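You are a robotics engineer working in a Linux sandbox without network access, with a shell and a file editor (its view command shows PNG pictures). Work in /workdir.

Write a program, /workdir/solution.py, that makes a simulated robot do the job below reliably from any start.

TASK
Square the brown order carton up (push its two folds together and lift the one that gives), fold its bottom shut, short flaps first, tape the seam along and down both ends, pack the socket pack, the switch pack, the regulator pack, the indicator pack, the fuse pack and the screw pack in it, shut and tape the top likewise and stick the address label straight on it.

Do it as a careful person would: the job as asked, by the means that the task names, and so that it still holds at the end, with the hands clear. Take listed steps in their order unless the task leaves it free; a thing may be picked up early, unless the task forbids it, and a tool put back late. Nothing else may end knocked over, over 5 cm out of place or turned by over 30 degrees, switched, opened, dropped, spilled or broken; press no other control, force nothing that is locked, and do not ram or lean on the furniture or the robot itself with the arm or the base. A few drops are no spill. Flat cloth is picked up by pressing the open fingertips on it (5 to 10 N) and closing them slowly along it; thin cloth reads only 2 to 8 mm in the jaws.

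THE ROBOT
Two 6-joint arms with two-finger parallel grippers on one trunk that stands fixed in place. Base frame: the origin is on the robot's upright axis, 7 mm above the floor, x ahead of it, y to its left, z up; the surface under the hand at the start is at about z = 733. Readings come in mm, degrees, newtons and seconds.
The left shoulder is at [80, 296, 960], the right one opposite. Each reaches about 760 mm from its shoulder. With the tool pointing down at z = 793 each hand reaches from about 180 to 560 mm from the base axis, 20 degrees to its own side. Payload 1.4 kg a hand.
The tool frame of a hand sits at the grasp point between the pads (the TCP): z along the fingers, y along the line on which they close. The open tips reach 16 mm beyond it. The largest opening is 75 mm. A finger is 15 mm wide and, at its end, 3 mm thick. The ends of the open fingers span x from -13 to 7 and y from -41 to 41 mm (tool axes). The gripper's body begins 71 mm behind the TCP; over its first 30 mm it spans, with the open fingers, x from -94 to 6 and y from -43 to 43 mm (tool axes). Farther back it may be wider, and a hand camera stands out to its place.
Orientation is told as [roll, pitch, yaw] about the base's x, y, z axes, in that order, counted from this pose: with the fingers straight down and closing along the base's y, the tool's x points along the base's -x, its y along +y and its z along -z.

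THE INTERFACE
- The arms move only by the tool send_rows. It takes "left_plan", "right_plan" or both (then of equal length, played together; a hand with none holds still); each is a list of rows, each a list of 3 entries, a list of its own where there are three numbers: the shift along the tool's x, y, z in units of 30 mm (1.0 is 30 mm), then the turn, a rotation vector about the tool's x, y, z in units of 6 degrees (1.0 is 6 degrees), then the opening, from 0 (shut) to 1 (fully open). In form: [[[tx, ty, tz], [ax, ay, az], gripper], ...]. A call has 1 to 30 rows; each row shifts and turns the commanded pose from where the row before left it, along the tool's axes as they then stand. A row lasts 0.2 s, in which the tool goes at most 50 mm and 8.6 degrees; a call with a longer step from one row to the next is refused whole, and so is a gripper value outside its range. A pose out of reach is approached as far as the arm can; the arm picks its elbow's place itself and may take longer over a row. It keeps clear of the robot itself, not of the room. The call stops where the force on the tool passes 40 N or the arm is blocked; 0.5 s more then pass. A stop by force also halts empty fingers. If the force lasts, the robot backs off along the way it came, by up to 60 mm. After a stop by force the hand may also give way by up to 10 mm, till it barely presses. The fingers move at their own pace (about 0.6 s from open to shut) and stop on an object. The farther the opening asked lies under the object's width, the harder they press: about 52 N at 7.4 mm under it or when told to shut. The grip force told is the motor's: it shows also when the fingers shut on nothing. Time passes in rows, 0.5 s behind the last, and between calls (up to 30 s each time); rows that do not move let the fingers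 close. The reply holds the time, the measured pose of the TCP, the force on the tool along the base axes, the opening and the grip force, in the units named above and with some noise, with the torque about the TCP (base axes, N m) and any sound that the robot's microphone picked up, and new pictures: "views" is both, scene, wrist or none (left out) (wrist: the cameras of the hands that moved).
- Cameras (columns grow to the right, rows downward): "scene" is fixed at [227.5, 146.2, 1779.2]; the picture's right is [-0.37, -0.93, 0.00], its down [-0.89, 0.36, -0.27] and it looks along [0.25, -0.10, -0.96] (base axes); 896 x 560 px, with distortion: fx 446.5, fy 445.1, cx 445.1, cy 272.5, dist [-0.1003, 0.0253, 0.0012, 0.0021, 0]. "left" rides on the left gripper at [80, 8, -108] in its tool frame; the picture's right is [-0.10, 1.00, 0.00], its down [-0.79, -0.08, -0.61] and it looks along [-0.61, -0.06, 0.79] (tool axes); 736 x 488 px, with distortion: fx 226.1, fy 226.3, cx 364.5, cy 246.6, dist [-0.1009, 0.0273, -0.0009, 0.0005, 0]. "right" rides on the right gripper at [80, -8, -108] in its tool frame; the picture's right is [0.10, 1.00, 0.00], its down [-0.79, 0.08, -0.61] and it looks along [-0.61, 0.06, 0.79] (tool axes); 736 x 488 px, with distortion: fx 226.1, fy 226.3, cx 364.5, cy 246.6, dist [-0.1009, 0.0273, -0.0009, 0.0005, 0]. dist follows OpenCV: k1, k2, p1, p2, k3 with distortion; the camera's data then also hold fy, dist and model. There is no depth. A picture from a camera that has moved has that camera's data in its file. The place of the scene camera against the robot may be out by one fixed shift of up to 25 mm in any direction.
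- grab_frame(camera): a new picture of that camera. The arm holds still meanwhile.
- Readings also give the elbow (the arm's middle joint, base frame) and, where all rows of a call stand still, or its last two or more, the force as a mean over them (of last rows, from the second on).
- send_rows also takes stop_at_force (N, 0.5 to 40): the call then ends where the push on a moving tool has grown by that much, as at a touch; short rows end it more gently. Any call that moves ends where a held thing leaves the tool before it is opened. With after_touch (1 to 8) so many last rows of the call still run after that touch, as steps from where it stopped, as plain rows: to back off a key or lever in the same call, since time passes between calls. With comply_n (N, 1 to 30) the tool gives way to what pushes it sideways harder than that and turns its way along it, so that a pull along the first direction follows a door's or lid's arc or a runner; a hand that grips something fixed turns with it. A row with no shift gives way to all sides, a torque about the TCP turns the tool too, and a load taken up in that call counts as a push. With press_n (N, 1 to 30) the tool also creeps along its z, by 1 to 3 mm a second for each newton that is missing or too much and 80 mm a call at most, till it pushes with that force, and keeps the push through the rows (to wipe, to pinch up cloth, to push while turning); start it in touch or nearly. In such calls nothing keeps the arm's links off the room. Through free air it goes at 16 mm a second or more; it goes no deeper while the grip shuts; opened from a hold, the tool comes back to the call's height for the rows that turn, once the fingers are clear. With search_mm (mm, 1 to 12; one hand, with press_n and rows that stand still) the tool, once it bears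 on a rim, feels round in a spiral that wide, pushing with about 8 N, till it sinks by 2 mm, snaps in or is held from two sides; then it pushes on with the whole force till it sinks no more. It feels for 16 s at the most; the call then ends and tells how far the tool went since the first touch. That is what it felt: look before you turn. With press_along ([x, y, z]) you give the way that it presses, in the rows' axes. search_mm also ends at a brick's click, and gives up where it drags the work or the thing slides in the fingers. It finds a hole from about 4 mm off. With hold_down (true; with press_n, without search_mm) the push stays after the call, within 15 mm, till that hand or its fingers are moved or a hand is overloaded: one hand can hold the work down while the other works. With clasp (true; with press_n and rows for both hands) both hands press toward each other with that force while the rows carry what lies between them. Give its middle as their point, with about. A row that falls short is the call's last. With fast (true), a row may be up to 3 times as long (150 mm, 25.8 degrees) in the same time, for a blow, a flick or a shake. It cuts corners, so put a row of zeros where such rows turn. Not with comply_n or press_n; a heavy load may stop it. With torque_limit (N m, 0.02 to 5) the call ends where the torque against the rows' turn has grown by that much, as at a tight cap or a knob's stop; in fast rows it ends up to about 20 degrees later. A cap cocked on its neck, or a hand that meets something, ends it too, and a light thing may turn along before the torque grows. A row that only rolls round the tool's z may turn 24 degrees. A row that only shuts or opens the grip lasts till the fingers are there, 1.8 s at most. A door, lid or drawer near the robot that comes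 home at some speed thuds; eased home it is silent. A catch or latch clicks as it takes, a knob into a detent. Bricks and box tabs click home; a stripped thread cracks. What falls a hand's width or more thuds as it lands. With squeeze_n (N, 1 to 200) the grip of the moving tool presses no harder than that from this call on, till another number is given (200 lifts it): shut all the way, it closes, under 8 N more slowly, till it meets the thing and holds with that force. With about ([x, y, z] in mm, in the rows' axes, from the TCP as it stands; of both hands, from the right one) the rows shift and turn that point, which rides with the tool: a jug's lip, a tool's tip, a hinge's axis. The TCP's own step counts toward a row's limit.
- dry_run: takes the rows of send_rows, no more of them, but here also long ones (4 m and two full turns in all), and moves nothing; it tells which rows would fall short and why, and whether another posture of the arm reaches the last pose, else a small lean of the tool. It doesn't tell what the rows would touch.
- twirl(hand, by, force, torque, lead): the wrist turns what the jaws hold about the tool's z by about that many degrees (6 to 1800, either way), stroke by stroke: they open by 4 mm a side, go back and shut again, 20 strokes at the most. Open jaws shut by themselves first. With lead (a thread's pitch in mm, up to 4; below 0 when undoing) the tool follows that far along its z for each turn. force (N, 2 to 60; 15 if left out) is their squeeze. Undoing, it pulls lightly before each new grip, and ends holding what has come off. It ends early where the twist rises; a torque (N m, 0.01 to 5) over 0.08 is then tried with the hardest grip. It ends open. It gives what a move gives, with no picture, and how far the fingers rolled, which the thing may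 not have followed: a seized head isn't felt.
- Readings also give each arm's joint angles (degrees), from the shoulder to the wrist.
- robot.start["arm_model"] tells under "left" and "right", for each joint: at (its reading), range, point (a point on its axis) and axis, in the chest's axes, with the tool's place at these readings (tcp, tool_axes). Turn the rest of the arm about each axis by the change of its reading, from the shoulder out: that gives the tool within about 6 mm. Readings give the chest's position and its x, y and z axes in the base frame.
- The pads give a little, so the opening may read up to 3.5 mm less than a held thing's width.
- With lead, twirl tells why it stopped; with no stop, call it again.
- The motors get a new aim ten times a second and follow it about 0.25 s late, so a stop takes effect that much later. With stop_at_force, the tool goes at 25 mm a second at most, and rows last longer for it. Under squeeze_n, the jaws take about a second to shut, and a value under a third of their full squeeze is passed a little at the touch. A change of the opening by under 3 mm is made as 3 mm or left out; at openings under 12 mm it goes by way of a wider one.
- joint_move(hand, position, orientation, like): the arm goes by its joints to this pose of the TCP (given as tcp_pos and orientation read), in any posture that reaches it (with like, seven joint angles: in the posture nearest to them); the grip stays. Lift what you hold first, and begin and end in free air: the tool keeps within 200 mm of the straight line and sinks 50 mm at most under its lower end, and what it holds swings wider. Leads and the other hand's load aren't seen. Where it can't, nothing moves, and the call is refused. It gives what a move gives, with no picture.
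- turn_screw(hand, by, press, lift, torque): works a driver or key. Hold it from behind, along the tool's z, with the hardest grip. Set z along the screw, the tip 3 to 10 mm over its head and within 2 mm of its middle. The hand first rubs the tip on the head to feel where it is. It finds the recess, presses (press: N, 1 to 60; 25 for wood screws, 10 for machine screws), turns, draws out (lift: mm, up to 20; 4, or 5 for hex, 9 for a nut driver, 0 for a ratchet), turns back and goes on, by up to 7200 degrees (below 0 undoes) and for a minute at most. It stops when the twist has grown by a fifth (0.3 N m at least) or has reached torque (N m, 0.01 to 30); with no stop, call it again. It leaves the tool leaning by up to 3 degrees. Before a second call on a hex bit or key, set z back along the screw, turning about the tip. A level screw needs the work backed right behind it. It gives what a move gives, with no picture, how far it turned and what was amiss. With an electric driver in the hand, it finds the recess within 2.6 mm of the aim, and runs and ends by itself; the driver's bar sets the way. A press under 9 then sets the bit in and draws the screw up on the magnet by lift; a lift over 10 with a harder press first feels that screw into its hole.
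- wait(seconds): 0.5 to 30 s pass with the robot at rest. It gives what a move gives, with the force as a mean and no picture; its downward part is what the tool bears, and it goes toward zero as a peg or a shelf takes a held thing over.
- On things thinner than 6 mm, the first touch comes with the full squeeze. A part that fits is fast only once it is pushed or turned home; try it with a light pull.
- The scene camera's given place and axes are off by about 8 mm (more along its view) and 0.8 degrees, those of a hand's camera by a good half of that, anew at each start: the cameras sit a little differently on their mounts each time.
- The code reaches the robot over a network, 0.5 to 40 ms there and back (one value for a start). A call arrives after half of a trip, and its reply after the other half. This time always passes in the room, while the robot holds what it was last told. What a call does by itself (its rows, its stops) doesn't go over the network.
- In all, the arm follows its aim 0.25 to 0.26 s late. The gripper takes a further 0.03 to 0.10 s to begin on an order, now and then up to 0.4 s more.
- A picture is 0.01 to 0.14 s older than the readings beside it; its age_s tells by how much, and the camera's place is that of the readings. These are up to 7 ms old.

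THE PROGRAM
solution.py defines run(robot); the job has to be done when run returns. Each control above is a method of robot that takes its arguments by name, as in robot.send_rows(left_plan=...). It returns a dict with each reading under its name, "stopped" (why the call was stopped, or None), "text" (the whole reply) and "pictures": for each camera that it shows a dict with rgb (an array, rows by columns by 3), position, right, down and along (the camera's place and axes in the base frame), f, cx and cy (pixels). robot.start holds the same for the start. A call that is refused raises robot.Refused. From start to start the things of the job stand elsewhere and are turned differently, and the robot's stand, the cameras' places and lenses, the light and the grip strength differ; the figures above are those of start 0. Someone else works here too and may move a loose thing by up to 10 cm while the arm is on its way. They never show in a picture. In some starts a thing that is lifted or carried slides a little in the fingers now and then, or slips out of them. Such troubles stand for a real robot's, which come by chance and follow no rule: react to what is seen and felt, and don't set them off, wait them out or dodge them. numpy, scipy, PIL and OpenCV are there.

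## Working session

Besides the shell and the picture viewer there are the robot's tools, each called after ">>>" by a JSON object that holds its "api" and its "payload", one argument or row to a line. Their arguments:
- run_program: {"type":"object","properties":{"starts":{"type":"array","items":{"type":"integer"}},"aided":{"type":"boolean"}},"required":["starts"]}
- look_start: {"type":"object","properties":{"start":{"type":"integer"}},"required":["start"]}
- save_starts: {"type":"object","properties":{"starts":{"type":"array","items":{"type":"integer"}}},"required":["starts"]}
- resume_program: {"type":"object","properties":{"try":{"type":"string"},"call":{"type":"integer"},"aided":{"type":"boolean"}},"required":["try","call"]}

Start 0 reads:
time: 0.0
left_tcp_pos: [320.3, 230.0, 1001.2]
left_orientation: [-0.5, -0.1, 0.0]
left_contact_force: [-0.3, 0.0, -0.4]
left_ft_torque: [0.0, -0.02, 0.01]
left_grip_width: 75.0
left_finger_force: 0.1
left_joint angles: [12.7, 8.7, 0.0, 90.3, 80.7, 89.6, 12.7]
left_elbow: [119.0, 287.2, 1221.1]
right_tcp_pos: [258.6, -73.7, 1003.5]
right_orientation: [-0.5, 1.2, 0.5]
right_contact_force: [-0.1, 0.3, 1.3]
right_ft_torque: [0.03, 0.01, -0.01]
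right_grip_width: 75.0
right_finger_force: 0.1
right_joint angles: [42.8, 14.5, 0.0, 83.1, 83.6, 89.5, 42.3]
right_elbow: [123.0, -240.8, 1216.3]
chest position: [0.1, -0.0, 959.9]
chest axes: [[1.0, 0.0003, 0.0], [-0.0003, 1.0, 0.0], [0.0, 0.0, 1.0]]
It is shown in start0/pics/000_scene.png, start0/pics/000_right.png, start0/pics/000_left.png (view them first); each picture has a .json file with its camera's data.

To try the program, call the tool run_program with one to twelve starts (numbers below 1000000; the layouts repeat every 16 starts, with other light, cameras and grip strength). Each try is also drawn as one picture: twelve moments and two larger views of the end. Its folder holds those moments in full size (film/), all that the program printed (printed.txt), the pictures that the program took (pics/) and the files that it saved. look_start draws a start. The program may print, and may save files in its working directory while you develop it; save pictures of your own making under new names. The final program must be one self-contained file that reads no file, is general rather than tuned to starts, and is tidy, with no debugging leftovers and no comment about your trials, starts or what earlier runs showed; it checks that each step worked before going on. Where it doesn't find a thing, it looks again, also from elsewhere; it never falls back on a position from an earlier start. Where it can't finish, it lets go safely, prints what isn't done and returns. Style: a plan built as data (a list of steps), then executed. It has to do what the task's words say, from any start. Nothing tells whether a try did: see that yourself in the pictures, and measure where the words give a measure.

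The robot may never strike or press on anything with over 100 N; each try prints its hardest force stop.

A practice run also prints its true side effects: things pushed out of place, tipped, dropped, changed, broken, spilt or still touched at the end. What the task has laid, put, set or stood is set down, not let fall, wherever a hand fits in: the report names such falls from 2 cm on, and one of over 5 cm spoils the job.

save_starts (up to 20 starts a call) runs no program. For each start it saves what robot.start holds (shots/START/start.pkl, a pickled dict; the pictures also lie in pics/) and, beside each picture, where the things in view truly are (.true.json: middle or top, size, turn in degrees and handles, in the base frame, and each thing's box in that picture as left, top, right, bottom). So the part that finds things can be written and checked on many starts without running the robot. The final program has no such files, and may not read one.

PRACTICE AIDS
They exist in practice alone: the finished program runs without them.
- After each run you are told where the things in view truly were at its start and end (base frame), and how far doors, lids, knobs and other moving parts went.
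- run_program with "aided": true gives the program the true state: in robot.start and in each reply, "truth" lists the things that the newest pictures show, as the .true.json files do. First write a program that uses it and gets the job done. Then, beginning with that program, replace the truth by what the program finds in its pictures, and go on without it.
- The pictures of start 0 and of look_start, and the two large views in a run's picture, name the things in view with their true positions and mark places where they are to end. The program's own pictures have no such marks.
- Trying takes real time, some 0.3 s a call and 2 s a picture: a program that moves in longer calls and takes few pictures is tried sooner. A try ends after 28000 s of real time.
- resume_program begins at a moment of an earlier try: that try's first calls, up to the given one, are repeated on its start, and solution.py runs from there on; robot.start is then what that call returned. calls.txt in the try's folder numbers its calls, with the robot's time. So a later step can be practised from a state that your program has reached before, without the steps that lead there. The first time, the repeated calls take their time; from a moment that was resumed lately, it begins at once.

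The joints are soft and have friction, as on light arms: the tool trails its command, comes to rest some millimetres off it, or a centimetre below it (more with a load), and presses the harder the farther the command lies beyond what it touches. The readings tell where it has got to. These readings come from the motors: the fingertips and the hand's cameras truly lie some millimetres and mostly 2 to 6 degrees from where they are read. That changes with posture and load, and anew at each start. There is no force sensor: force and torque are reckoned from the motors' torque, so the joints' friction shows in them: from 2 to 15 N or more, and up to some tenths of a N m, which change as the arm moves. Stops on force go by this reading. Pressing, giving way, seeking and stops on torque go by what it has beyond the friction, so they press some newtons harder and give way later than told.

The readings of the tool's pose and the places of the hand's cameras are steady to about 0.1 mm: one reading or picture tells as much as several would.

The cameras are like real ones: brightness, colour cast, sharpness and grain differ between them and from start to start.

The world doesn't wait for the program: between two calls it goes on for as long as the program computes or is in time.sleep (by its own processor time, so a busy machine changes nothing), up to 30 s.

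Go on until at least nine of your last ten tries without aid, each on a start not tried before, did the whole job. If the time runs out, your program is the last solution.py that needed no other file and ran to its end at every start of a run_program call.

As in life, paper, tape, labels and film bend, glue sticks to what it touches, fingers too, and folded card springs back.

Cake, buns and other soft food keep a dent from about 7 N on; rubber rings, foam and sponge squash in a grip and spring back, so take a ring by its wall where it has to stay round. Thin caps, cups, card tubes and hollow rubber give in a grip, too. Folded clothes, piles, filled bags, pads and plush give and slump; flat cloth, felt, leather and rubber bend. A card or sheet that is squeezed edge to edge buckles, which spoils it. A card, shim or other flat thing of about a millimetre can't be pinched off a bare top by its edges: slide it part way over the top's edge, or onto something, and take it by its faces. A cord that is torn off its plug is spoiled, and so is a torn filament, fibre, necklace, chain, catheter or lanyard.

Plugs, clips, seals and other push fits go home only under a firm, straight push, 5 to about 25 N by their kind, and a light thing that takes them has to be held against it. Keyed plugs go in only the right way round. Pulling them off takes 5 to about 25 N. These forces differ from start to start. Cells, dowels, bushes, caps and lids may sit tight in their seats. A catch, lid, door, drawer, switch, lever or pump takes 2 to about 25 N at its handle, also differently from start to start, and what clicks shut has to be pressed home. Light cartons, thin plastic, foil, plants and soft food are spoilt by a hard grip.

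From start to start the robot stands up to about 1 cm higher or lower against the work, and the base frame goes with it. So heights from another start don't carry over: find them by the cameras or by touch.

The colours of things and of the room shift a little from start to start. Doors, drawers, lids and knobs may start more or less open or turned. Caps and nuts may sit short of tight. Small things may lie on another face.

```bash
cd /workdir && ls -laR . | head -50 && cat start0/pics/*.json && nproc && free -g && python3 -V
```

```text
.:
total 16
drwxr-xr-x  4 agent agent 4096 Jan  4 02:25 .
drwxr-xr-x 22 root  root  4096 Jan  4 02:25 ..
drwxr-xr-x  2 agent agent 4096 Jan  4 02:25 pics
drwxr-xr-x  3 agent agent 4096 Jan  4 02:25 start0

./pics:
total 8
drwxr-xr-x 2 agent agent 4096 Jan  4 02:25 .
drwxr-xr-x 4 agent agent 4096 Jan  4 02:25 ..

./start0:
total 12
drwxr-xr-x 3 agent agent 4096 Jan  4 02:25 .
drwxr-xr-x 4 agent agent 4096 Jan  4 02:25 ..
drwxr-xr-x 2 agent agent 4096 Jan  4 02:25 pics

./start0/pics:
total 1500
drwxr-xr-x 2 agent agent   4096 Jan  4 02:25 .
drwxr-xr-x 3 agent agent   4096 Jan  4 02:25 ..
-rw-r--r-- 1 agent agent    276 Jan  1  1970 000_left.json
-rw-r--r-- 1 agent agent 422489 Jan  1  1970 000_left.png
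-rw-r--r-- 1 agent agent    276 Jan  1  1970 000_right.json
-rw-r--r-- 1 agent agent 535097 Jan  1  1970 000_right.png
-rw-r--r-- 1 agent agent    275 Jan  1  1970 000_scene.json
-rw-r--r-- 1 agent agent 548975 Jan  1  1970 000_scene.png
{"position": [240.8, 238.3, 1108.6], "right": [0.098, 0.9951, -0.0068], "down": [0.7855, -0.0732, 0.6145], "along": [0.6111, -0.0655, -0.7889], "f": 226.1, "cx": 364.5, "cy": 246.6, "fy": 226.3, "dist": [-0.1009, 0.0273, -0.0009, 0.0005, 0], "model": "radial", "age_s": 0.037}{"position": [180.2, -81.7, 1112.6], "right": [-0.1063, 0.9943, -0.0048], "down": [0.7987, 0.0883, 0.5952], "along": [0.5922, 0.0595, -0.8036], "f": 226.1, "cx": 364.5, "cy": 246.6, "fy": 226.3, "dist": [-0.1009, 0.0273, -0.0009, 0.0005, 0], "model": "radial", "age_s": 0.022}{"position": [227.5, 146.2, 1779.2], "right": [-0.3731, -0.9278, 0.0], "down": [-0.8939, 0.3595, -0.2678], "along": [0.2484, -0.0999, -0.9635], "f": 446.5, "cx": 445.1, "cy": 272.5, "fy": 445.1, "dist": [-0.1003, 0.0253, 0.0012, 0.0021, 0], "model": "radial", "age_s": 0.105}2
               total        used        free      shared  buff/cache   available
Mem:               3           0           3           0           0           3
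Swap:              0           0           0
Python 3.13.15
```

View /workdir/start0/pics/000_scene.png

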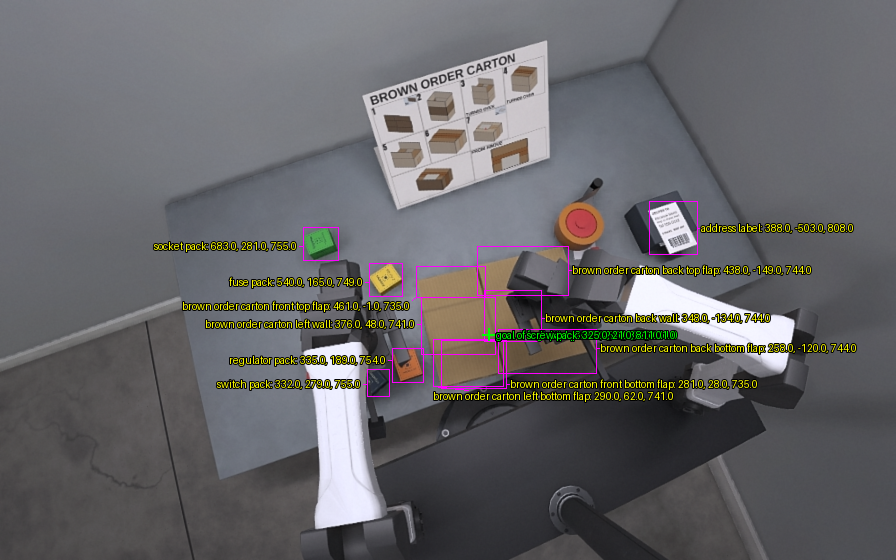

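View /workdir/start0/pics/000_right.png

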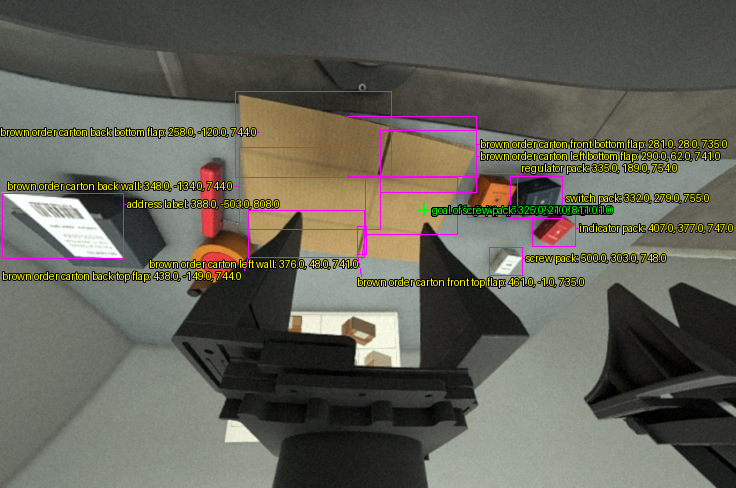

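View /workdir/start0/pics/000_left.png

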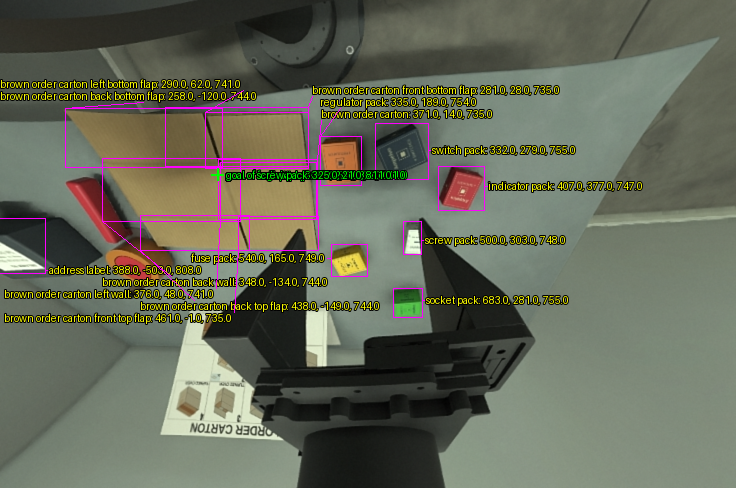

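>>> {"api": "save_starts", "payload": {
  "starts": [0,1,2,3,4,5,6,7,8,9,10,11,12,13,14,15]
}}

```text
shots/0: start.pkl, pics/000_scene.true.json, pics/000_right.true.json, pics/000_left.true.json
shots/1: start.pkl, pics/000_scene.true.json, pics/000_right.true.json, pics/000_left.true.json
shots/2: start.pkl, pics/000_scene.true.json, pics/000_right.true.json, pics/000_left.true.json
shots/3: start.pkl, pics/000_scene.true.json, pics/000_right.true.json, pics/000_left.true.json
shots/4: start.pkl, pics/000_scene.true.json, pics/000_right.true.json, pics/000_left.true.json
shots/5: start.pkl, pics/000_scene.true.json, pics/000_right.true.json, pics/000_left.true.json
shots/6: start.pkl, pics/000_scene.true.json, pics/000_right.true.json, pics/000_left.true.json
shots/7: start.pkl, pics/000_scene.true.json, pics/000_right.true.json, pics/000_left.true.json
shots/8: start.pkl, pics/000_scene.true.json, pics/000_right.true.json, pics/000_left.true.json
shots/9: start.pkl, pics/000_scene.true.json, pics/000_right.true.json, pics/000_left.true.json
shots/10: start.pkl, pics/000_scene.true.json, pics/000_right.true.json, pics/000_left.true.json
shots/11: start.pkl, pics/000_scene.true.json, pics/000_right.true.json, pics/000_left.true.json
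shots/12: start.pkl, pics/000_scene.true.json, pics/000_right.true.json, pics/000_left.true.json
shots/13: start.pkl, pics/000_scene.true.json, pics/000_right.true.json, pics/000_left.true.json
shots/14: start.pkl, pics/000_scene.true.json, pics/000_right.true.json, pics/000_left.true.json
shots/15: start.pkl, pics/000_scene.true.json, pics/000_right.true.json, pics/000_left.true.json
```

```bash
cd /workdir && ls -R shots/0 && python3 -c "
import json,pickle
for c in ['scene','right','left']:
    d=json.load(open(f'shots/0/pics/000_{c}.true.json'))
    print(c)
    if isinstance(d,dict):
        for k,v in d.items():
            if isinstance(v,list):
                print(k)
                for x in v: print('   ',x)
            else: print(k,v)
    else:
        for x in d: print(x)
s=pickle.load(open('shots/0/start.pkl','rb'))
for k,v in s.items():
    if k!='pictures': print(k,v)
print({c:{k:(v if k!='rgb' else v.shape) for k,v in p.items()} for c,p in s['pictures'].items()})
"
```

```text
shots/0:
pics
start.pkl

shots/0/pics:
000_left.json
000_left.png
000_left.true.json
000_right.json
000_right.png
000_right.true.json
000_scene.json
000_scene.png
000_scene.true.json
scene
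time_s 0.0
things
    {'name': 'brown order carton', 'centre': [371.0, 14.0, 735.0], 'size': [220.0, 106.0, 4.0], 'yaw': -99.0, 'tilt': 0, 'foot_top_z': [733.0, 736.0]}
    {'name': 'socket pack', 'centre': [683.0, 281.0, 755.0], 'size': [50.0, 62.0, 44.0], 'yaw': 1.0, 'tilt': 0, 'foot_top_z': [733.0, 777.0], 'box': [303, 227, 338, 260]}
    {'name': 'brown order carton inside', 'top': [325.0, 21.0, 811.0], 'size': [208.0, 138.0], 'yaw': -99.0}
    {'name': 'switch pack', 'centre': [332.0, 279.0, 755.0], 'size': [50.0, 62.0, 44.0], 'yaw': -162.0, 'tilt': 0, 'foot_top_z': [733.0, 777.0], 'box': [367, 369, 389, 396]}
    {'name': 'regulator pack', 'centre': [335.0, 189.0, 754.0], 'size': [50.0, 60.0, 42.0], 'yaw': -93.0, 'tilt': 0, 'foot_top_z': [733.0, 775.0], 'box': [392, 348, 423, 382]}
    {'name': 'indicator pack', 'centre': [407.0, 377.0, 747.0], 'size': [48.0, 60.0, 28.0], 'yaw': -108.0, 'tilt': 0, 'foot_top_z': [733.0, 761.0]}
    {'name': 'fuse pack', 'centre': [540.0, 165.0, 749.0], 'size': [48.0, 60.0, 32.0], 'yaw': 12.0, 'tilt': 0, 'foot_top_z': [733.0, 765.0], 'box': [369, 263, 402, 296]}
    {'name': 'screw pack', 'centre': [500.0, 303.0, 748.0], 'size': [40.0, 55.0, 30.0], 'yaw': -99.0, 'tilt': 0, 'foot_top_z': [733.0, 763.0]}
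    {'name': 'address label', 'centre': [388.0, -503.0, 808.0], 'size': [76.0, 114.0, 0.0], 'yaw': -93.0, 'tilt': 0, 'foot_top_z': [807.0, 809.0], 'box': [649, 201, 697, 254]}
    {'name': 'brown order carton back bottom flap', 'centre': [258.0, -120.0, 744.0], 'handles': [[223.0, -151.0, 744.0]], 'moves': 'turns', 'axis': [-0.16, -0.99, 0.0], 'pivot': [295.0, -126.0, 744.0], 'now': 0.0, 'shut_open': [90.0, 0.0], 'box': [498, 329, 596, 373]}
    {'name': 'brown order carton front bottom flap', 'centre': [281.0, 28.0, 735.0], 'handles': [[257.0, 68.0, 735.0]], 'moves': 'turns', 'axis': [0.16, 0.99, 0.0], 'pivot': [319.0, 22.0, 735.0], 'now': 0.0, 'shut_open': [90.0, 0.0], 'box': [441, 340, 506, 388]}
    {'name': 'brown order carton back wall', 'centre': [348.0, -134.0, 744.0], 'moves': 'turns', 'axis': [-0.99, 0.16, 0.0], 'pivot': [331.0, -243.0, 742.0], 'now': 178.0, 'shut_open': [90.0, 0.0], 'box': [484, 290, 541, 341]}
    {'name': 'brown order carton left bottom flap', 'centre': [290.0, 62.0, 741.0], 'handles': [[257.0, 43.0, 742.0]], 'moves': 'turns', 'axis': [-0.16, -0.99, 0.03], 'pivot': [328.0, 56.0, 741.0], 'now': 0.0, 'shut_open': [90.0, 0.0], 'box': [433, 339, 503, 386]}
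    {'name': 'brown order carton left wall', 'centre': [376.0, 48.0, 741.0], 'moves': 'turns', 'axis': [-0.99, 0.16, 0.0], 'pivot': [365.0, -26.0, 742.0], 'now': 2.0, 'shut_open': [90.0, 0.0], 'box': [421, 297, 495, 354]}
    {'name': 'brown order carton back top flap', 'centre': [438.0, -149.0, 744.0], 'handles': [[467.0, -153.0, 744.0]], 'moves': 'turns', 'axis': [0.16, 0.99, 0.0], 'pivot': [400.0, -143.0, 744.0], 'now': 0.0, 'shut_open': [90.0, 0.0], 'box': [477, 246, 568, 295]}
    {'name': 'brown order carton front top flap', 'centre': [461.0, -1.0, 735.0], 'handles': [[491.0, -5.0, 735.0]], 'moves': 'turns', 'axis': [-0.16, -0.99, 0.0], 'pivot': [424.0, 5.0, 735.0], 'now': 0.0, 'shut_open': [90.0, 0.0], 'box': [416, 266, 485, 297]}
right
time_s 0.0
things
    {'name': 'brown order carton', 'centre': [371.0, 14.0, 735.0], 'size': [220.0, 106.0, 4.0], 'yaw': -99.0, 'tilt': 0, 'foot_top_z': [733.0, 736.0]}
    {'name': 'socket pack', 'centre': [683.0, 281.0, 755.0], 'size': [50.0, 62.0, 44.0], 'yaw': 1.0, 'tilt': 0, 'foot_top_z': [733.0, 777.0]}
    {'name': 'brown order carton inside', 'top': [325.0, 21.0, 811.0], 'size': [208.0, 138.0], 'yaw': -99.0}
    {'name': 'switch pack', 'centre': [332.0, 279.0, 755.0], 'size': [50.0, 62.0, 44.0], 'yaw': -162.0, 'tilt': 0, 'foot_top_z': [733.0, 777.0], 'box': [510, 176, 562, 218]}
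    {'name': 'regulator pack', 'centre': [335.0, 189.0, 754.0], 'size': [50.0, 60.0, 42.0], 'yaw': -93.0, 'tilt': 0, 'foot_top_z': [733.0, 775.0], 'box': [467, 173, 517, 217]}
    {'name': 'indicator pack', 'centre': [407.0, 377.0, 747.0], 'size': [48.0, 60.0, 28.0], 'yaw': -108.0, 'tilt': 0, 'foot_top_z': [733.0, 761.0], 'box': [532, 211, 575, 246]}
    {'name': 'fuse pack', 'centre': [540.0, 165.0, 749.0], 'size': [48.0, 60.0, 32.0], 'yaw': 12.0, 'tilt': 0, 'foot_top_z': [733.0, 765.0]}
    {'name': 'screw pack', 'centre': [500.0, 303.0, 748.0], 'size': [40.0, 55.0, 30.0], 'yaw': -99.0, 'tilt': 0, 'foot_top_z': [733.0, 763.0], 'box': [489, 247, 522, 275]}
    {'name': 'address label', 'centre': [388.0, -503.0, 808.0], 'size': [76.0, 114.0, 0.0], 'yaw': -93.0, 'tilt': 0, 'foot_top_z': [807.0, 809.0], 'box': [2, 193, 123, 258]}
    {'name': 'brown order carton back bottom flap', 'centre': [258.0, -120.0, 744.0], 'handles': [[223.0, -151.0, 744.0]], 'moves': 'turns', 'axis': [-0.16, -0.99, 0.0], 'pivot': [295.0, -126.0, 744.0], 'now': 0.0, 'shut_open': [90.0, 0.0], 'box': [235, 91, 391, 177]}
    {'name': 'brown order carton front bottom flap', 'centre': [281.0, 28.0, 735.0], 'handles': [[257.0, 68.0, 735.0]], 'moves': 'turns', 'axis': [0.16, 0.99, 0.0], 'pivot': [319.0, 22.0, 735.0], 'now': 0.0, 'shut_open': [90.0, 0.0], 'box': [347, 116, 476, 176]}
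    {'name': 'brown order carton back wall', 'centre': [348.0, -134.0, 744.0], 'moves': 'turns', 'axis': [-0.99, 0.16, 0.0], 'pivot': [331.0, -243.0, 742.0], 'now': 178.0, 'shut_open': [90.0, 0.0], 'box': [239, 147, 380, 229]}
    {'name': 'brown order carton left bottom flap', 'centre': [290.0, 62.0, 741.0], 'handles': [[257.0, 43.0, 742.0]], 'moves': 'turns', 'axis': [-0.16, -0.99, 0.03], 'pivot': [328.0, 56.0, 741.0], 'now': 0.0, 'shut_open': [90.0, 0.0], 'box': [380, 130, 476, 192]}
    {'name': 'brown order carton left wall', 'centre': [376.0, 48.0, 741.0], 'moves': 'turns', 'axis': [-0.99, 0.16, 0.0], 'pivot': [365.0, -26.0, 742.0], 'now': 2.0, 'shut_open': [90.0, 0.0], 'box': [365, 177, 457, 234]}
    {'name': 'brown order carton back top flap', 'centre': [438.0, -149.0, 744.0], 'handles': [[467.0, -153.0, 744.0]], 'moves': 'turns', 'axis': [0.16, 0.99, 0.0], 'pivot': [400.0, -143.0, 744.0], 'now': 0.0, 'shut_open': [90.0, 0.0], 'box': [248, 210, 364, 257]}
    {'name': 'brown order carton front top flap', 'centre': [461.0, -1.0, 735.0], 'handles': [[491.0, -5.0, 735.0]], 'moves': 'turns', 'axis': [-0.16, -0.99, 0.0], 'pivot': [424.0, 5.0, 735.0], 'now': 0.0, 'shut_open': [90.0, 0.0], 'box': [357, 226, 366, 254]}
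left
time_s 0.0
things
    {'name': 'brown order carton', 'centre': [371.0, 14.0, 735.0], 'size': [220.0, 106.0, 4.0], 'yaw': -99.0, 'tilt': 0, 'foot_top_z': [733.0, 736.0], 'box': [218, 159, 317, 219]}
    {'name': 'socket pack', 'centre': [683.0, 281.0, 755.0], 'size': [50.0, 62.0, 44.0], 'yaw': 1.0, 'tilt': 0, 'foot_top_z': [733.0, 777.0], 'box': [393, 288, 422, 317]}
    {'name': 'brown order carton inside', 'top': [325.0, 21.0, 811.0], 'size': [208.0, 138.0], 'yaw': -99.0}
    {'name': 'switch pack', 'centre': [332.0, 279.0, 755.0], 'size': [50.0, 62.0, 44.0], 'yaw': -162.0, 'tilt': 0, 'foot_top_z': [733.0, 777.0], 'box': [375, 123, 428, 179]}
    {'name': 'regulator pack', 'centre': [335.0, 189.0, 754.0], 'size': [50.0, 60.0, 42.0], 'yaw': -93.0, 'tilt': 0, 'foot_top_z': [733.0, 775.0], 'box': [320, 136, 361, 185]}
    {'name': 'indicator pack', 'centre': [407.0, 377.0, 747.0], 'size': [48.0, 60.0, 28.0], 'yaw': -108.0, 'tilt': 0, 'foot_top_z': [733.0, 761.0], 'box': [438, 166, 484, 210]}
    {'name': 'fuse pack', 'centre': [540.0, 165.0, 749.0], 'size': [48.0, 60.0, 32.0], 'yaw': 12.0, 'tilt': 0, 'foot_top_z': [733.0, 765.0], 'box': [331, 244, 367, 276]}
    {'name': 'screw pack', 'centre': [500.0, 303.0, 748.0], 'size': [40.0, 55.0, 30.0], 'yaw': -99.0, 'tilt': 0, 'foot_top_z': [733.0, 763.0], 'box': [403, 221, 421, 254]}
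    {'name': 'address label', 'centre': [388.0, -503.0, 808.0], 'size': [76.0, 114.0, 0.0], 'yaw': -93.0, 'tilt': 0, 'foot_top_z': [807.0, 809.0], 'box': [-97, 218, 45, 273]}
    {'name': 'brown order carton back bottom flap', 'centre': [258.0, -120.0, 744.0], 'handles': [[223.0, -151.0, 744.0]], 'moves': 'turns', 'axis': [-0.16, -0.99, 0.0], 'pivot': [295.0, -126.0, 744.0], 'now': 0.0, 'shut_open': [90.0, 0.0], 'box': [65, 108, 222, 167]}
    {'name': 'brown order carton front bottom flap', 'centre': [281.0, 28.0, 735.0], 'handles': [[257.0, 68.0, 735.0]], 'moves': 'turns', 'axis': [0.16, 0.99, 0.0], 'pivot': [319.0, 22.0, 735.0], 'now': 0.0, 'shut_open': [90.0, 0.0], 'box': [165, 107, 308, 166]}
    {'name': 'brown order carton back wall', 'centre': [348.0, -134.0, 744.0], 'moves': 'turns', 'axis': [-0.99, 0.16, 0.0], 'pivot': [331.0, -243.0, 742.0], 'now': 178.0, 'shut_open': [90.0, 0.0], 'box': [102, 158, 240, 221]}
    {'name': 'brown order carton left bottom flap', 'centre': [290.0, 62.0, 741.0], 'handles': [[257.0, 43.0, 742.0]], 'moves': 'turns', 'axis': [-0.16, -0.99, 0.03], 'pivot': [328.0, 56.0, 741.0], 'now': 0.0, 'shut_open': [90.0, 0.0], 'box': [205, 112, 308, 168]}
    {'name': 'brown order carton left wall', 'centre': [376.0, 48.0, 741.0], 'moves': 'turns', 'axis': [-0.99, 0.16, 0.0], 'pivot': [365.0, -26.0, 742.0], 'now': 2.0, 'shut_open': [90.0, 0.0], 'box': [220, 162, 316, 219]}
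    {'name': 'brown order carton back top flap', 'centre': [438.0, -149.0, 744.0], 'handles': [[467.0, -153.0, 744.0]], 'moves': 'turns', 'axis': [0.16, 0.99, 0.0], 'pivot': [400.0, -143.0, 744.0], 'now': 0.0, 'shut_open': [90.0, 0.0], 'box': [140, 215, 249, 250]}
    {'name': 'brown order carton front top flap', 'centre': [461.0, -1.0, 735.0], 'handles': [[491.0, -5.0, 735.0]], 'moves': 'turns', 'axis': [-0.16, -0.99, 0.0], 'pivot': [424.0, 5.0, 735.0], 'now': 0.0, 'shut_open': [90.0, 0.0], 'box': [238, 216, 318, 250]}
stopped None
text time: 0.0
left_tcp_pos: [320.3, 230.0, 1001.2]
left_orientation: [-0.5, -0.1, 0.0]
left_contact_force: [-0.3, 0.0, -0.4]
left_ft_torque: [0.0, -0.02, 0.01]
left_grip_width: 75.0
left_finger_force: 0.1
left_joint angles: [12.7, 8.7, 0.0, 90.3, 80.7, 89.6, 12.7]
left_elbow: [119.0, 287.2, 1221.1]
right_tcp_pos: [258.6, -73.7, 1003.5]
right_orientation: [-0.5, 1.2, 0.5]
right_contact_force: [-0.1, 0.3, 1.3]
right_ft_torque: [0.03, 0.01, -0.01]
right_grip_width: 75.0
right_finger_force: 0.1
right_joint angles: [42.8, 14.5, 0.0, 83.1, 83.6, 89.5, 42.3]
right_elbow: [123.0, -240.8, 1216.3]
chest position: [0.1, -0.0, 959.9]
chest axes: [[1.0, 0.0003, 0.0], [-0.0003, 1.0, 0.0], [0.0, 0.0, 1.0]]
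time 0.0
left_tcp_pos [320.3, 230.0, 1001.2]
left_orientation [-0.5, -0.1, 0.0]
left_contact_force [-0.3, 0.0, -0.4]
left_ft_torque [0.0, -0.02, 0.01]
left_grip_width 75.0
left_finger_force 0.1
left_joint angles [12.7, 8.7, 0.0, 90.3, 80.7, 89.6, 12.7]
left_elbow [119.0, 287.2, 1221.1]
right_tcp_pos [258.6, -73.7, 1003.5]
right_orientation [-0.5, 1.2, 0.5]
right_contact_force [-0.1, 0.3, 1.3]
right_ft_torque [0.03, 0.01, -0.01]
right_grip_width 75.0
right_finger_force 0.1
right_joint angles [42.8, 14.5, 0.0, 83.1, 83.6, 89.5, 42.3]
right_elbow [123.0, -240.8, 1216.3]
chest position [0.1, -0.0, 959.9]
chest axes [[1.0, 0.0003, 0.0], [-0.0003, 1.0, 0.0], [0.0, 0.0, 1.0]]
arm_model {'left': {'at': [12.72, 8.75, 0.0, 90.31, 80.7, 89.55, 12.67], 'range': [[-148.0, 173.0], [-88.0, 118.0], [0.0, 0.0], [2.0, 175.0], [-88.0, 88.0], [2.0, 178.0], [-118.0, 118.0]], 'point': [[60.0, 300.0, -40.9], [79.5, 295.6, 0.0], [79.5, 295.6, 0.0], [118.7, 286.7, 260.9], [363.9, 231.4, 281.6], [402.7, 222.6, 207.8], [364.3, 231.0, 172.3]], 'axis': [[0.0, 0.0, -1.0], [0.2203, 0.9754, 0.0], [0.0, 0.0, 0.0], [0.2203, 0.9754, 0.0], [0.2203, 0.9754, 0.0], [0.9754, -0.2203, 0.0042], [-0.0024, 0.0085, 1.0]], 'slides': [False, False, False, False, False, False, False], 'tcp': [320.6, 229.9, 41.2], 'tool_axes': [[-1.0, 0.0009, -0.0024], [0.0009, 1.0, -0.0085], [0.0024, -0.0085, -1.0]]}, 'right': {'at': [42.78, 14.52, 0.0, 83.05, 83.64, 89.54, 42.31], 'range': [[-148.0, 173.0], [-88.0, 118.0], [0.0, 0.0], [2.0, 175.0], [-88.0, 88.0], [2.0, 178.0], [-118.0, 118.0]], 'point': [[60.0, -300.0, -40.9], [74.7, -286.4, 0.0], [74.7, -286.4, 0.0], [123.2, -241.5, 255.6], [307.3, -71.1, 282.8], [335.1, -45.4, 208.0], [305.4, -72.5, 173.5]], 'axis': [[0.0, 0.0, 1.0], [-0.6792, 0.7339, 0.0], [0.0, 0.0, 0.0], [-0.6792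, 0.7339, 0.0], [-0.6792, 0.7339, 0.0], [-0.7338, -0.6791, 0.0211], [-0.021, -0.0084, -0.9997]], 'slides': [False, False, False, False, False, False, False], 'tcp': [258.7, -74.0, 43.5], 'tool_axes': [[-0.9997, -0.0081, 0.0211], [-0.0083, 0.9999, -0.0082], [-0.021, -0.0084, -0.9997]]}}
{'scene': {'position': array([ 227.5,  146.2, 1779.2]), 'right': array([-0.3731, -0.9278,  0.    ]), 'down': array([-0.8939,  0.3595, -0.2678]), 'along': array([ 0.2484, -0.0999, -0.9635]), 'f': 446.5, 'cx': 445.1, 'cy': 272.5, 'fy': 445.1, 'dist': array([-0.1003,  0.0253,  0.0012,  0.0021,  0.    ]), 'model': 'radial', 'age_s': 0.105, 'rgb': (560, 896, 3)}, 'right': {'position': array([ 180.2,  -81.7, 1112.6]), 'right': array([-0.1063,  0.9943, -0.0048]), 'down': array([0.7987, 0.0883, 0.5952]), 'along': array([ 0.5922,  0.0595, -0.8036]), 'f': 226.1, 'cx': 364.5, 'cy': 246.6, 'fy': 226.3, 'dist': array([-0.1009,  0.0273, -0.0009,  0.0005,  0.    ]), 'model': 'radial', 'age_s': 0.022, 'rgb': (488, 736, 3)}, 'left': {'position': array([ 240.8,  238.3, 1108.6]), 'right': array([ 0.098 ,  0.9951, -0.0068]), 'down': array([ 0.7855, -0.0732,  0.6145]), 'along': array([ 0.6111, -0.0655, -0.7889]), 'f': 226.1, 'cx': 364.5, 'cy': 246.6, 'fy': 226.3, 'dist': array([-0.1009,  0.0273, -0.0009,  0.0005,  0.    ]), 'model': 'radial', 'age_s': 0.037, 'rgb': (488, 736, 3)}}
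```

```bash
cd /workdir && mkdir -p my && python3 -c "
from PIL import Image
W=Image.new('RGB',(4*500,4*340))
for i in range(16):
    im=Image.open(f'shots/{i}/pics/000_scene.png').crop((130,30,830,506)).resize((500,340))
    W.paste(im,((i%4)*500,(i//4)*340))
W.save('my/all16.png')
im=Image.open('shots/0/pics/000_scene.png').crop((350,30,570,220)).resize((1320,1140),Image.LANCZOS); im.save('my/board.png')
"; python3 -c "
import json
for i in range(16):
    print('---',i)
    T={}
    for c in ['scene','right','left']:
        for t in json.load(open(f'shots/{i}/pics/000_{c}.true.json'))['things']: T[t['name']]=t
    for n,t in T.items():
        if 'moves' in t: continue
        print(' ',n,t.get('centre',t.get('top')),t['size'],t['yaw'],t.get('tilt'),t.get('foot_top_z'))
" | head -90
```

```text
--- 0
  brown order carton [371.0, 14.0, 735.0] [220.0, 106.0, 4.0] -99.0 0 [733.0, 736.0]
  socket pack [683.0, 281.0, 755.0] [50.0, 62.0, 44.0] 1.0 0 [733.0, 777.0]
  brown order carton inside [325.0, 21.0, 811.0] [208.0, 138.0] -99.0 None None
  switch pack [332.0, 279.0, 755.0] [50.0, 62.0, 44.0] -162.0 0 [733.0, 777.0]
  regulator pack [335.0, 189.0, 754.0] [50.0, 60.0, 42.0] -93.0 0 [733.0, 775.0]
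  indicator pack [407.0, 377.0, 747.0] [48.0, 60.0, 28.0] -108.0 0 [733.0, 761.0]
  fuse pack [540.0, 165.0, 749.0] [48.0, 60.0, 32.0] 12.0 0 [733.0, 765.0]
  screw pack [500.0, 303.0, 748.0] [40.0, 55.0, 30.0] -99.0 0 [733.0, 763.0]
  address label [388.0, -503.0, 808.0] [76.0, 114.0, 0.0] -93.0 0 [807.0, 809.0]
--- 1
  brown order carton [482.0, 87.0, 745.0] [220.0, 106.0, 4.0] -107.0 0 [743.0, 747.0]
  socket pack [334.0, 183.0, 765.0] [50.0, 62.0, 44.0] -130.0 0 [743.0, 787.0]
  brown order carton inside [437.0, 101.0, 822.0] [208.0, 138.0] -107.0 None None
  switch pack [494.0, 296.0, 765.0] [50.0, 62.0, 44.0] -165.0 0 [743.0, 787.0]
  regulator pack [672.0, 69.0, 764.0] [50.0, 60.0, 42.0] 118.0 0 [743.0, 785.0]
  indicator pack [610.0, 266.0, 757.0] [48.0, 60.0, 28.0] -176.0 0 [743.0, 771.0]
  fuse pack [698.0, 334.0, 759.0] [48.0, 60.0, 32.0] 173.0 0 [743.0, 775.0]
  screw pack [688.0, -26.0, 758.0] [40.0, 55.0, 30.0] -125.0 0 [743.0, 773.0]
  address label [605.0, -518.0, 818.0] [76.0, 114.0, 0.0] -98.0 0 [818.0, 819.0]
--- 2
  brown order carton [424.0, 123.0, 752.0] [220.0, 106.0, 4.0] -97.0 0 [750.0, 753.0]
  socket pack [487.0, 476.0, 772.0] [50.0, 62.0, 44.0] 13.0 0 [750.0, 794.0]
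  brown order carton inside [378.0, 129.0, 828.0] [208.0, 138.0] -97.0 None None
  switch pack [324.0, 330.0, 772.0] [50.0, 62.0, 44.0] -52.0 0 [750.0, 794.0]
  regulator pack [586.0, 477.0, 771.0] [50.0, 60.0, 42.0] 158.0 0 [750.0, 792.0]
  indicator pack [660.0, 334.0, 764.0] [48.0, 60.0, 28.0] 102.0 0 [750.0, 778.0]
  fuse pack [452.0, 341.0, 766.0] [48.0, 60.0, 32.0] -84.0 0 [750.0, 782.0]
  screw pack [613.0, 162.0, 765.0] [40.0, 55.0, 30.0] -1.0 0 [750.0, 780.0]
  address label [439.0, -387.0, 825.0] [76.0, 114.0, 0.0] -97.0 0 [824.0, 826.0]
  red tape gun [386.0, -230.0, 779.0] [307.0, 125.0, 58.0] -7.0 0 [750.0, 808.0]
--- 3
  brown order carton [412.0, 3.0, 742.0] [220.0, 106.0, 4.0] -114.0 0 [740.0, 743.0]
  socket pack [319.0, 279.0, 762.0] [50.0, 62.0, 44.0] 144.0 0 [740.0, 784.0]
  brown order carton inside [369.0, 22.0, 818.0] [208.0, 138.0] -114.0 None None
  switch pack [273.0, 141.0, 762.0] [50.0, 62.0, 44.0] 161.0 0 [740.0, 784.0]
  regulator pack [410.0, 268.0, 761.0] [50.0, 60.0, 42.0] -109.0 0 [740.0, 782.0]
  indicator pack [453.0, 406.0, 754.0] [48.0, 60.0, 28.0] -92.0 0 [740.0, 768.0]
  fuse pack [268.0, 378.0, 756.0] [48.0, 60.0, 32.0] 94.0 0 [740.0, 772.0]
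  screw pack [555.0, 176.0, 755.0] [40.0, 55.0, 30.0] -34.0 0 [740.0, 770.0]
  address label [388.0, -479.0, 815.0] [76.0, 114.0, 0.0] -94.0 0 [814.0, 816.0]
--- 4
  socket pack [414.0, 599.0, 770.0] [50.0, 62.0, 44.0] -114.0 0 [748.0, 792.0]
  brown order carton inside [517.0, 253.0, 827.0] [208.0, 138.0] -163.0 None None
  switch pack [410.0, 461.0, 770.0] [50.0, 62.0, 44.0] -144.0 0 [748.0, 792.0]
  regulator pack [407.0, 361.0, 769.0] [50.0, 60.0, 42.0] -30.0 0 [748.0, 790.0]
  indicator pack [584.0, 443.0, 762.0] [48.0, 60.0, 28.0] -123.0 0 [748.0, 776.0]
  fuse pack [288.0, 394.0, 764.0] [48.0, 60.0, 32.0] 74.0 0 [748.0, 780.0]
  screw pack [615.0, 565.0, 763.0] [40.0, 55.0, 30.0] 155.0 0 [748.0, 778.0]
  address label [543.0, -354.0, 823.0] [76.0, 114.0, 0.0] -100.0 0 [823.0, 824.0]
  red tape gun [517.0, -149.0, 777.0] [307.0, 125.0, 58.0] 3.0 0 [748.0, 806.0]
--- 5
  brown order carton [426.0, 162.0, 750.0] [220.0, 106.0, 4.0] -88.0 0 [748.0, 751.0]
  socket pack [473.0, 557.0, 770.0] [50.0, 62.0, 44.0] 34.0 0 [748.0, 792.0]
  brown order carton inside [379.0, 161.0, 826.0] [208.0, 138.0] -88.0 None None
  switch pack [337.0, 404.0, 770.0] [50.0, 62.0, 44.0] -160.0 0 [748.0, 792.0]
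  regulator pack [625.0, 460.0, 769.0] [50.0, 60.0, 42.0] 81.0 0 [748.0, 790.0]
  indicator pack [448.0, 366.0, 762.0] [48.0, 60.0, 28.0] -151.0 0 [748.0, 776.0]
  fuse pack [607.0, 355.0, 764.0] [48.0, 60.0, 32.0] 84.0 0 [748.0, 780.0]
  screw pack [641.0, 280.0, 763.0] [40.0, 55.0, 30.0] 57.0 0 [748.0, 778.0]
  address label [515.0, -336.0, 823.0] [76.0, 114.0, 0.0] -105.0 0 [822.0, 824.0]
--- 6
  brown order carton [427.0, 55.0, 744.0] [220.0, 106.0, 4.0] -86.0 0 [743.0, 746.0]
  socket pack [499.0, 358.0, 765.0] [50.0, 62.0, 44.0] -110.0 0 [743.0, 787.0]
  brown order carton inside [380.0, 51.0, 821.0] [208.0, 138.0] -86.0 None None
  switch pack [389.0, 435.0, 765.0] [50.0, 62.0, 44.0] -139.0 0 [743.0, 787.0]
  regulator pack [399.0, 272.0, 764.0] [50.0, 60.0, 42.0] 33.0 0 [743.0, 785.0]
  indicator pack [494.0, 244.0, 757.0] [48.0, 60.0, 28.0] -35.0 0 [743.0, 771.0]
  fuse pack [601.0, 265.0, 759.0] [48.0, 60.0, 32.0] 12.0 0 [743.0, 775.0]
  screw pack [277.0, 410.0, 758.0] [40.0, 55.0, 30.0] -1.0 0 [743.0, 773.0]
  address label [443.0, -443.0, 818.0] [76.0, 114.0, 0.0] -88.0 0 [817.0, 818.0]
--- 7
  brown order carton [314.0, 146.0, 734.0] [220.0, 106.0, 4.0] -55.0 0 [732.0, 736.0]
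  socket pack [158.0, 512.0, 754.0] [50.0, 62.0, 44.0] -73.0 0 [732.0, 776.0]
  brown order carton inside [276.0, 119.0, 811.0] [208.0, 138.0] -55.0 None None
  switch pack [406.0, 405.0, 754.0] [50.0, 62.0, 44.0] -135.0 0 [732.0, 776.0]
  regulator pack [310.0, 585.0, 753.0] [50.0, 60.0, 42.0] 178.0 0 [732.0, 774.0]
  indicator pack [225.0, 329.0, 746.0] [48.0, 60.0, 28.0] -134.0 0 [732.0, 760.0]
  fuse pack [532.0, 191.0, 748.0] [48.0, 60.0, 32.0] 92.0 0 [732.0, 764.0]
  screw pack [502.0, 482.0, 747.0] [40.0, 55.0, 30.0] 4.0 0 [732.0, 762.0]
  address label [589.0, -313.0, 808.0] [76.0, 114.0, 0.0] -112.0 0 [807.0, 808.0]
--- 8
  brown order carton [393.0, 168.0, 751.0] [220.0, 106.0, 4.0] -67.0 0 [749.0, 752.0]
  socket pack [450.0, 486.0, 771.0] [50.0, 62.0, 44.0] -56.0 0 [749.0, 793.0]
  brown order carton inside [349.0, 149.0, 827.0] [208.0, 138.0] -67.0 None None
  switch pack [317.0, 369.0, 771.0] [50.0, 62.0, 44.0] -98.0 0 [749.0, 793.0]
  regulator pack [627.0, 375.0, 770.0] [50.0, 60.0, 42.0] -23.0 0 [749.0, 791.0]
  indicator pack [718.0, 209.0, 763.0] [48.0, 60.0, 28.0] 36.0 0 [749.0, 777.0]
  fuse pack [604.0, 243.0, 765.0] [48.0, 60.0, 32.0] -67.0 0 [749.0, 781.0]
  screw pack [532.0, 324.0, 764.0] [40.0, 55.0, 30.0] 2.0 0 [749.0, 779.0]Exception ignored on flushing sys.stdout:
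BrokenPipeError: [Errno 32] Broken pipe
```

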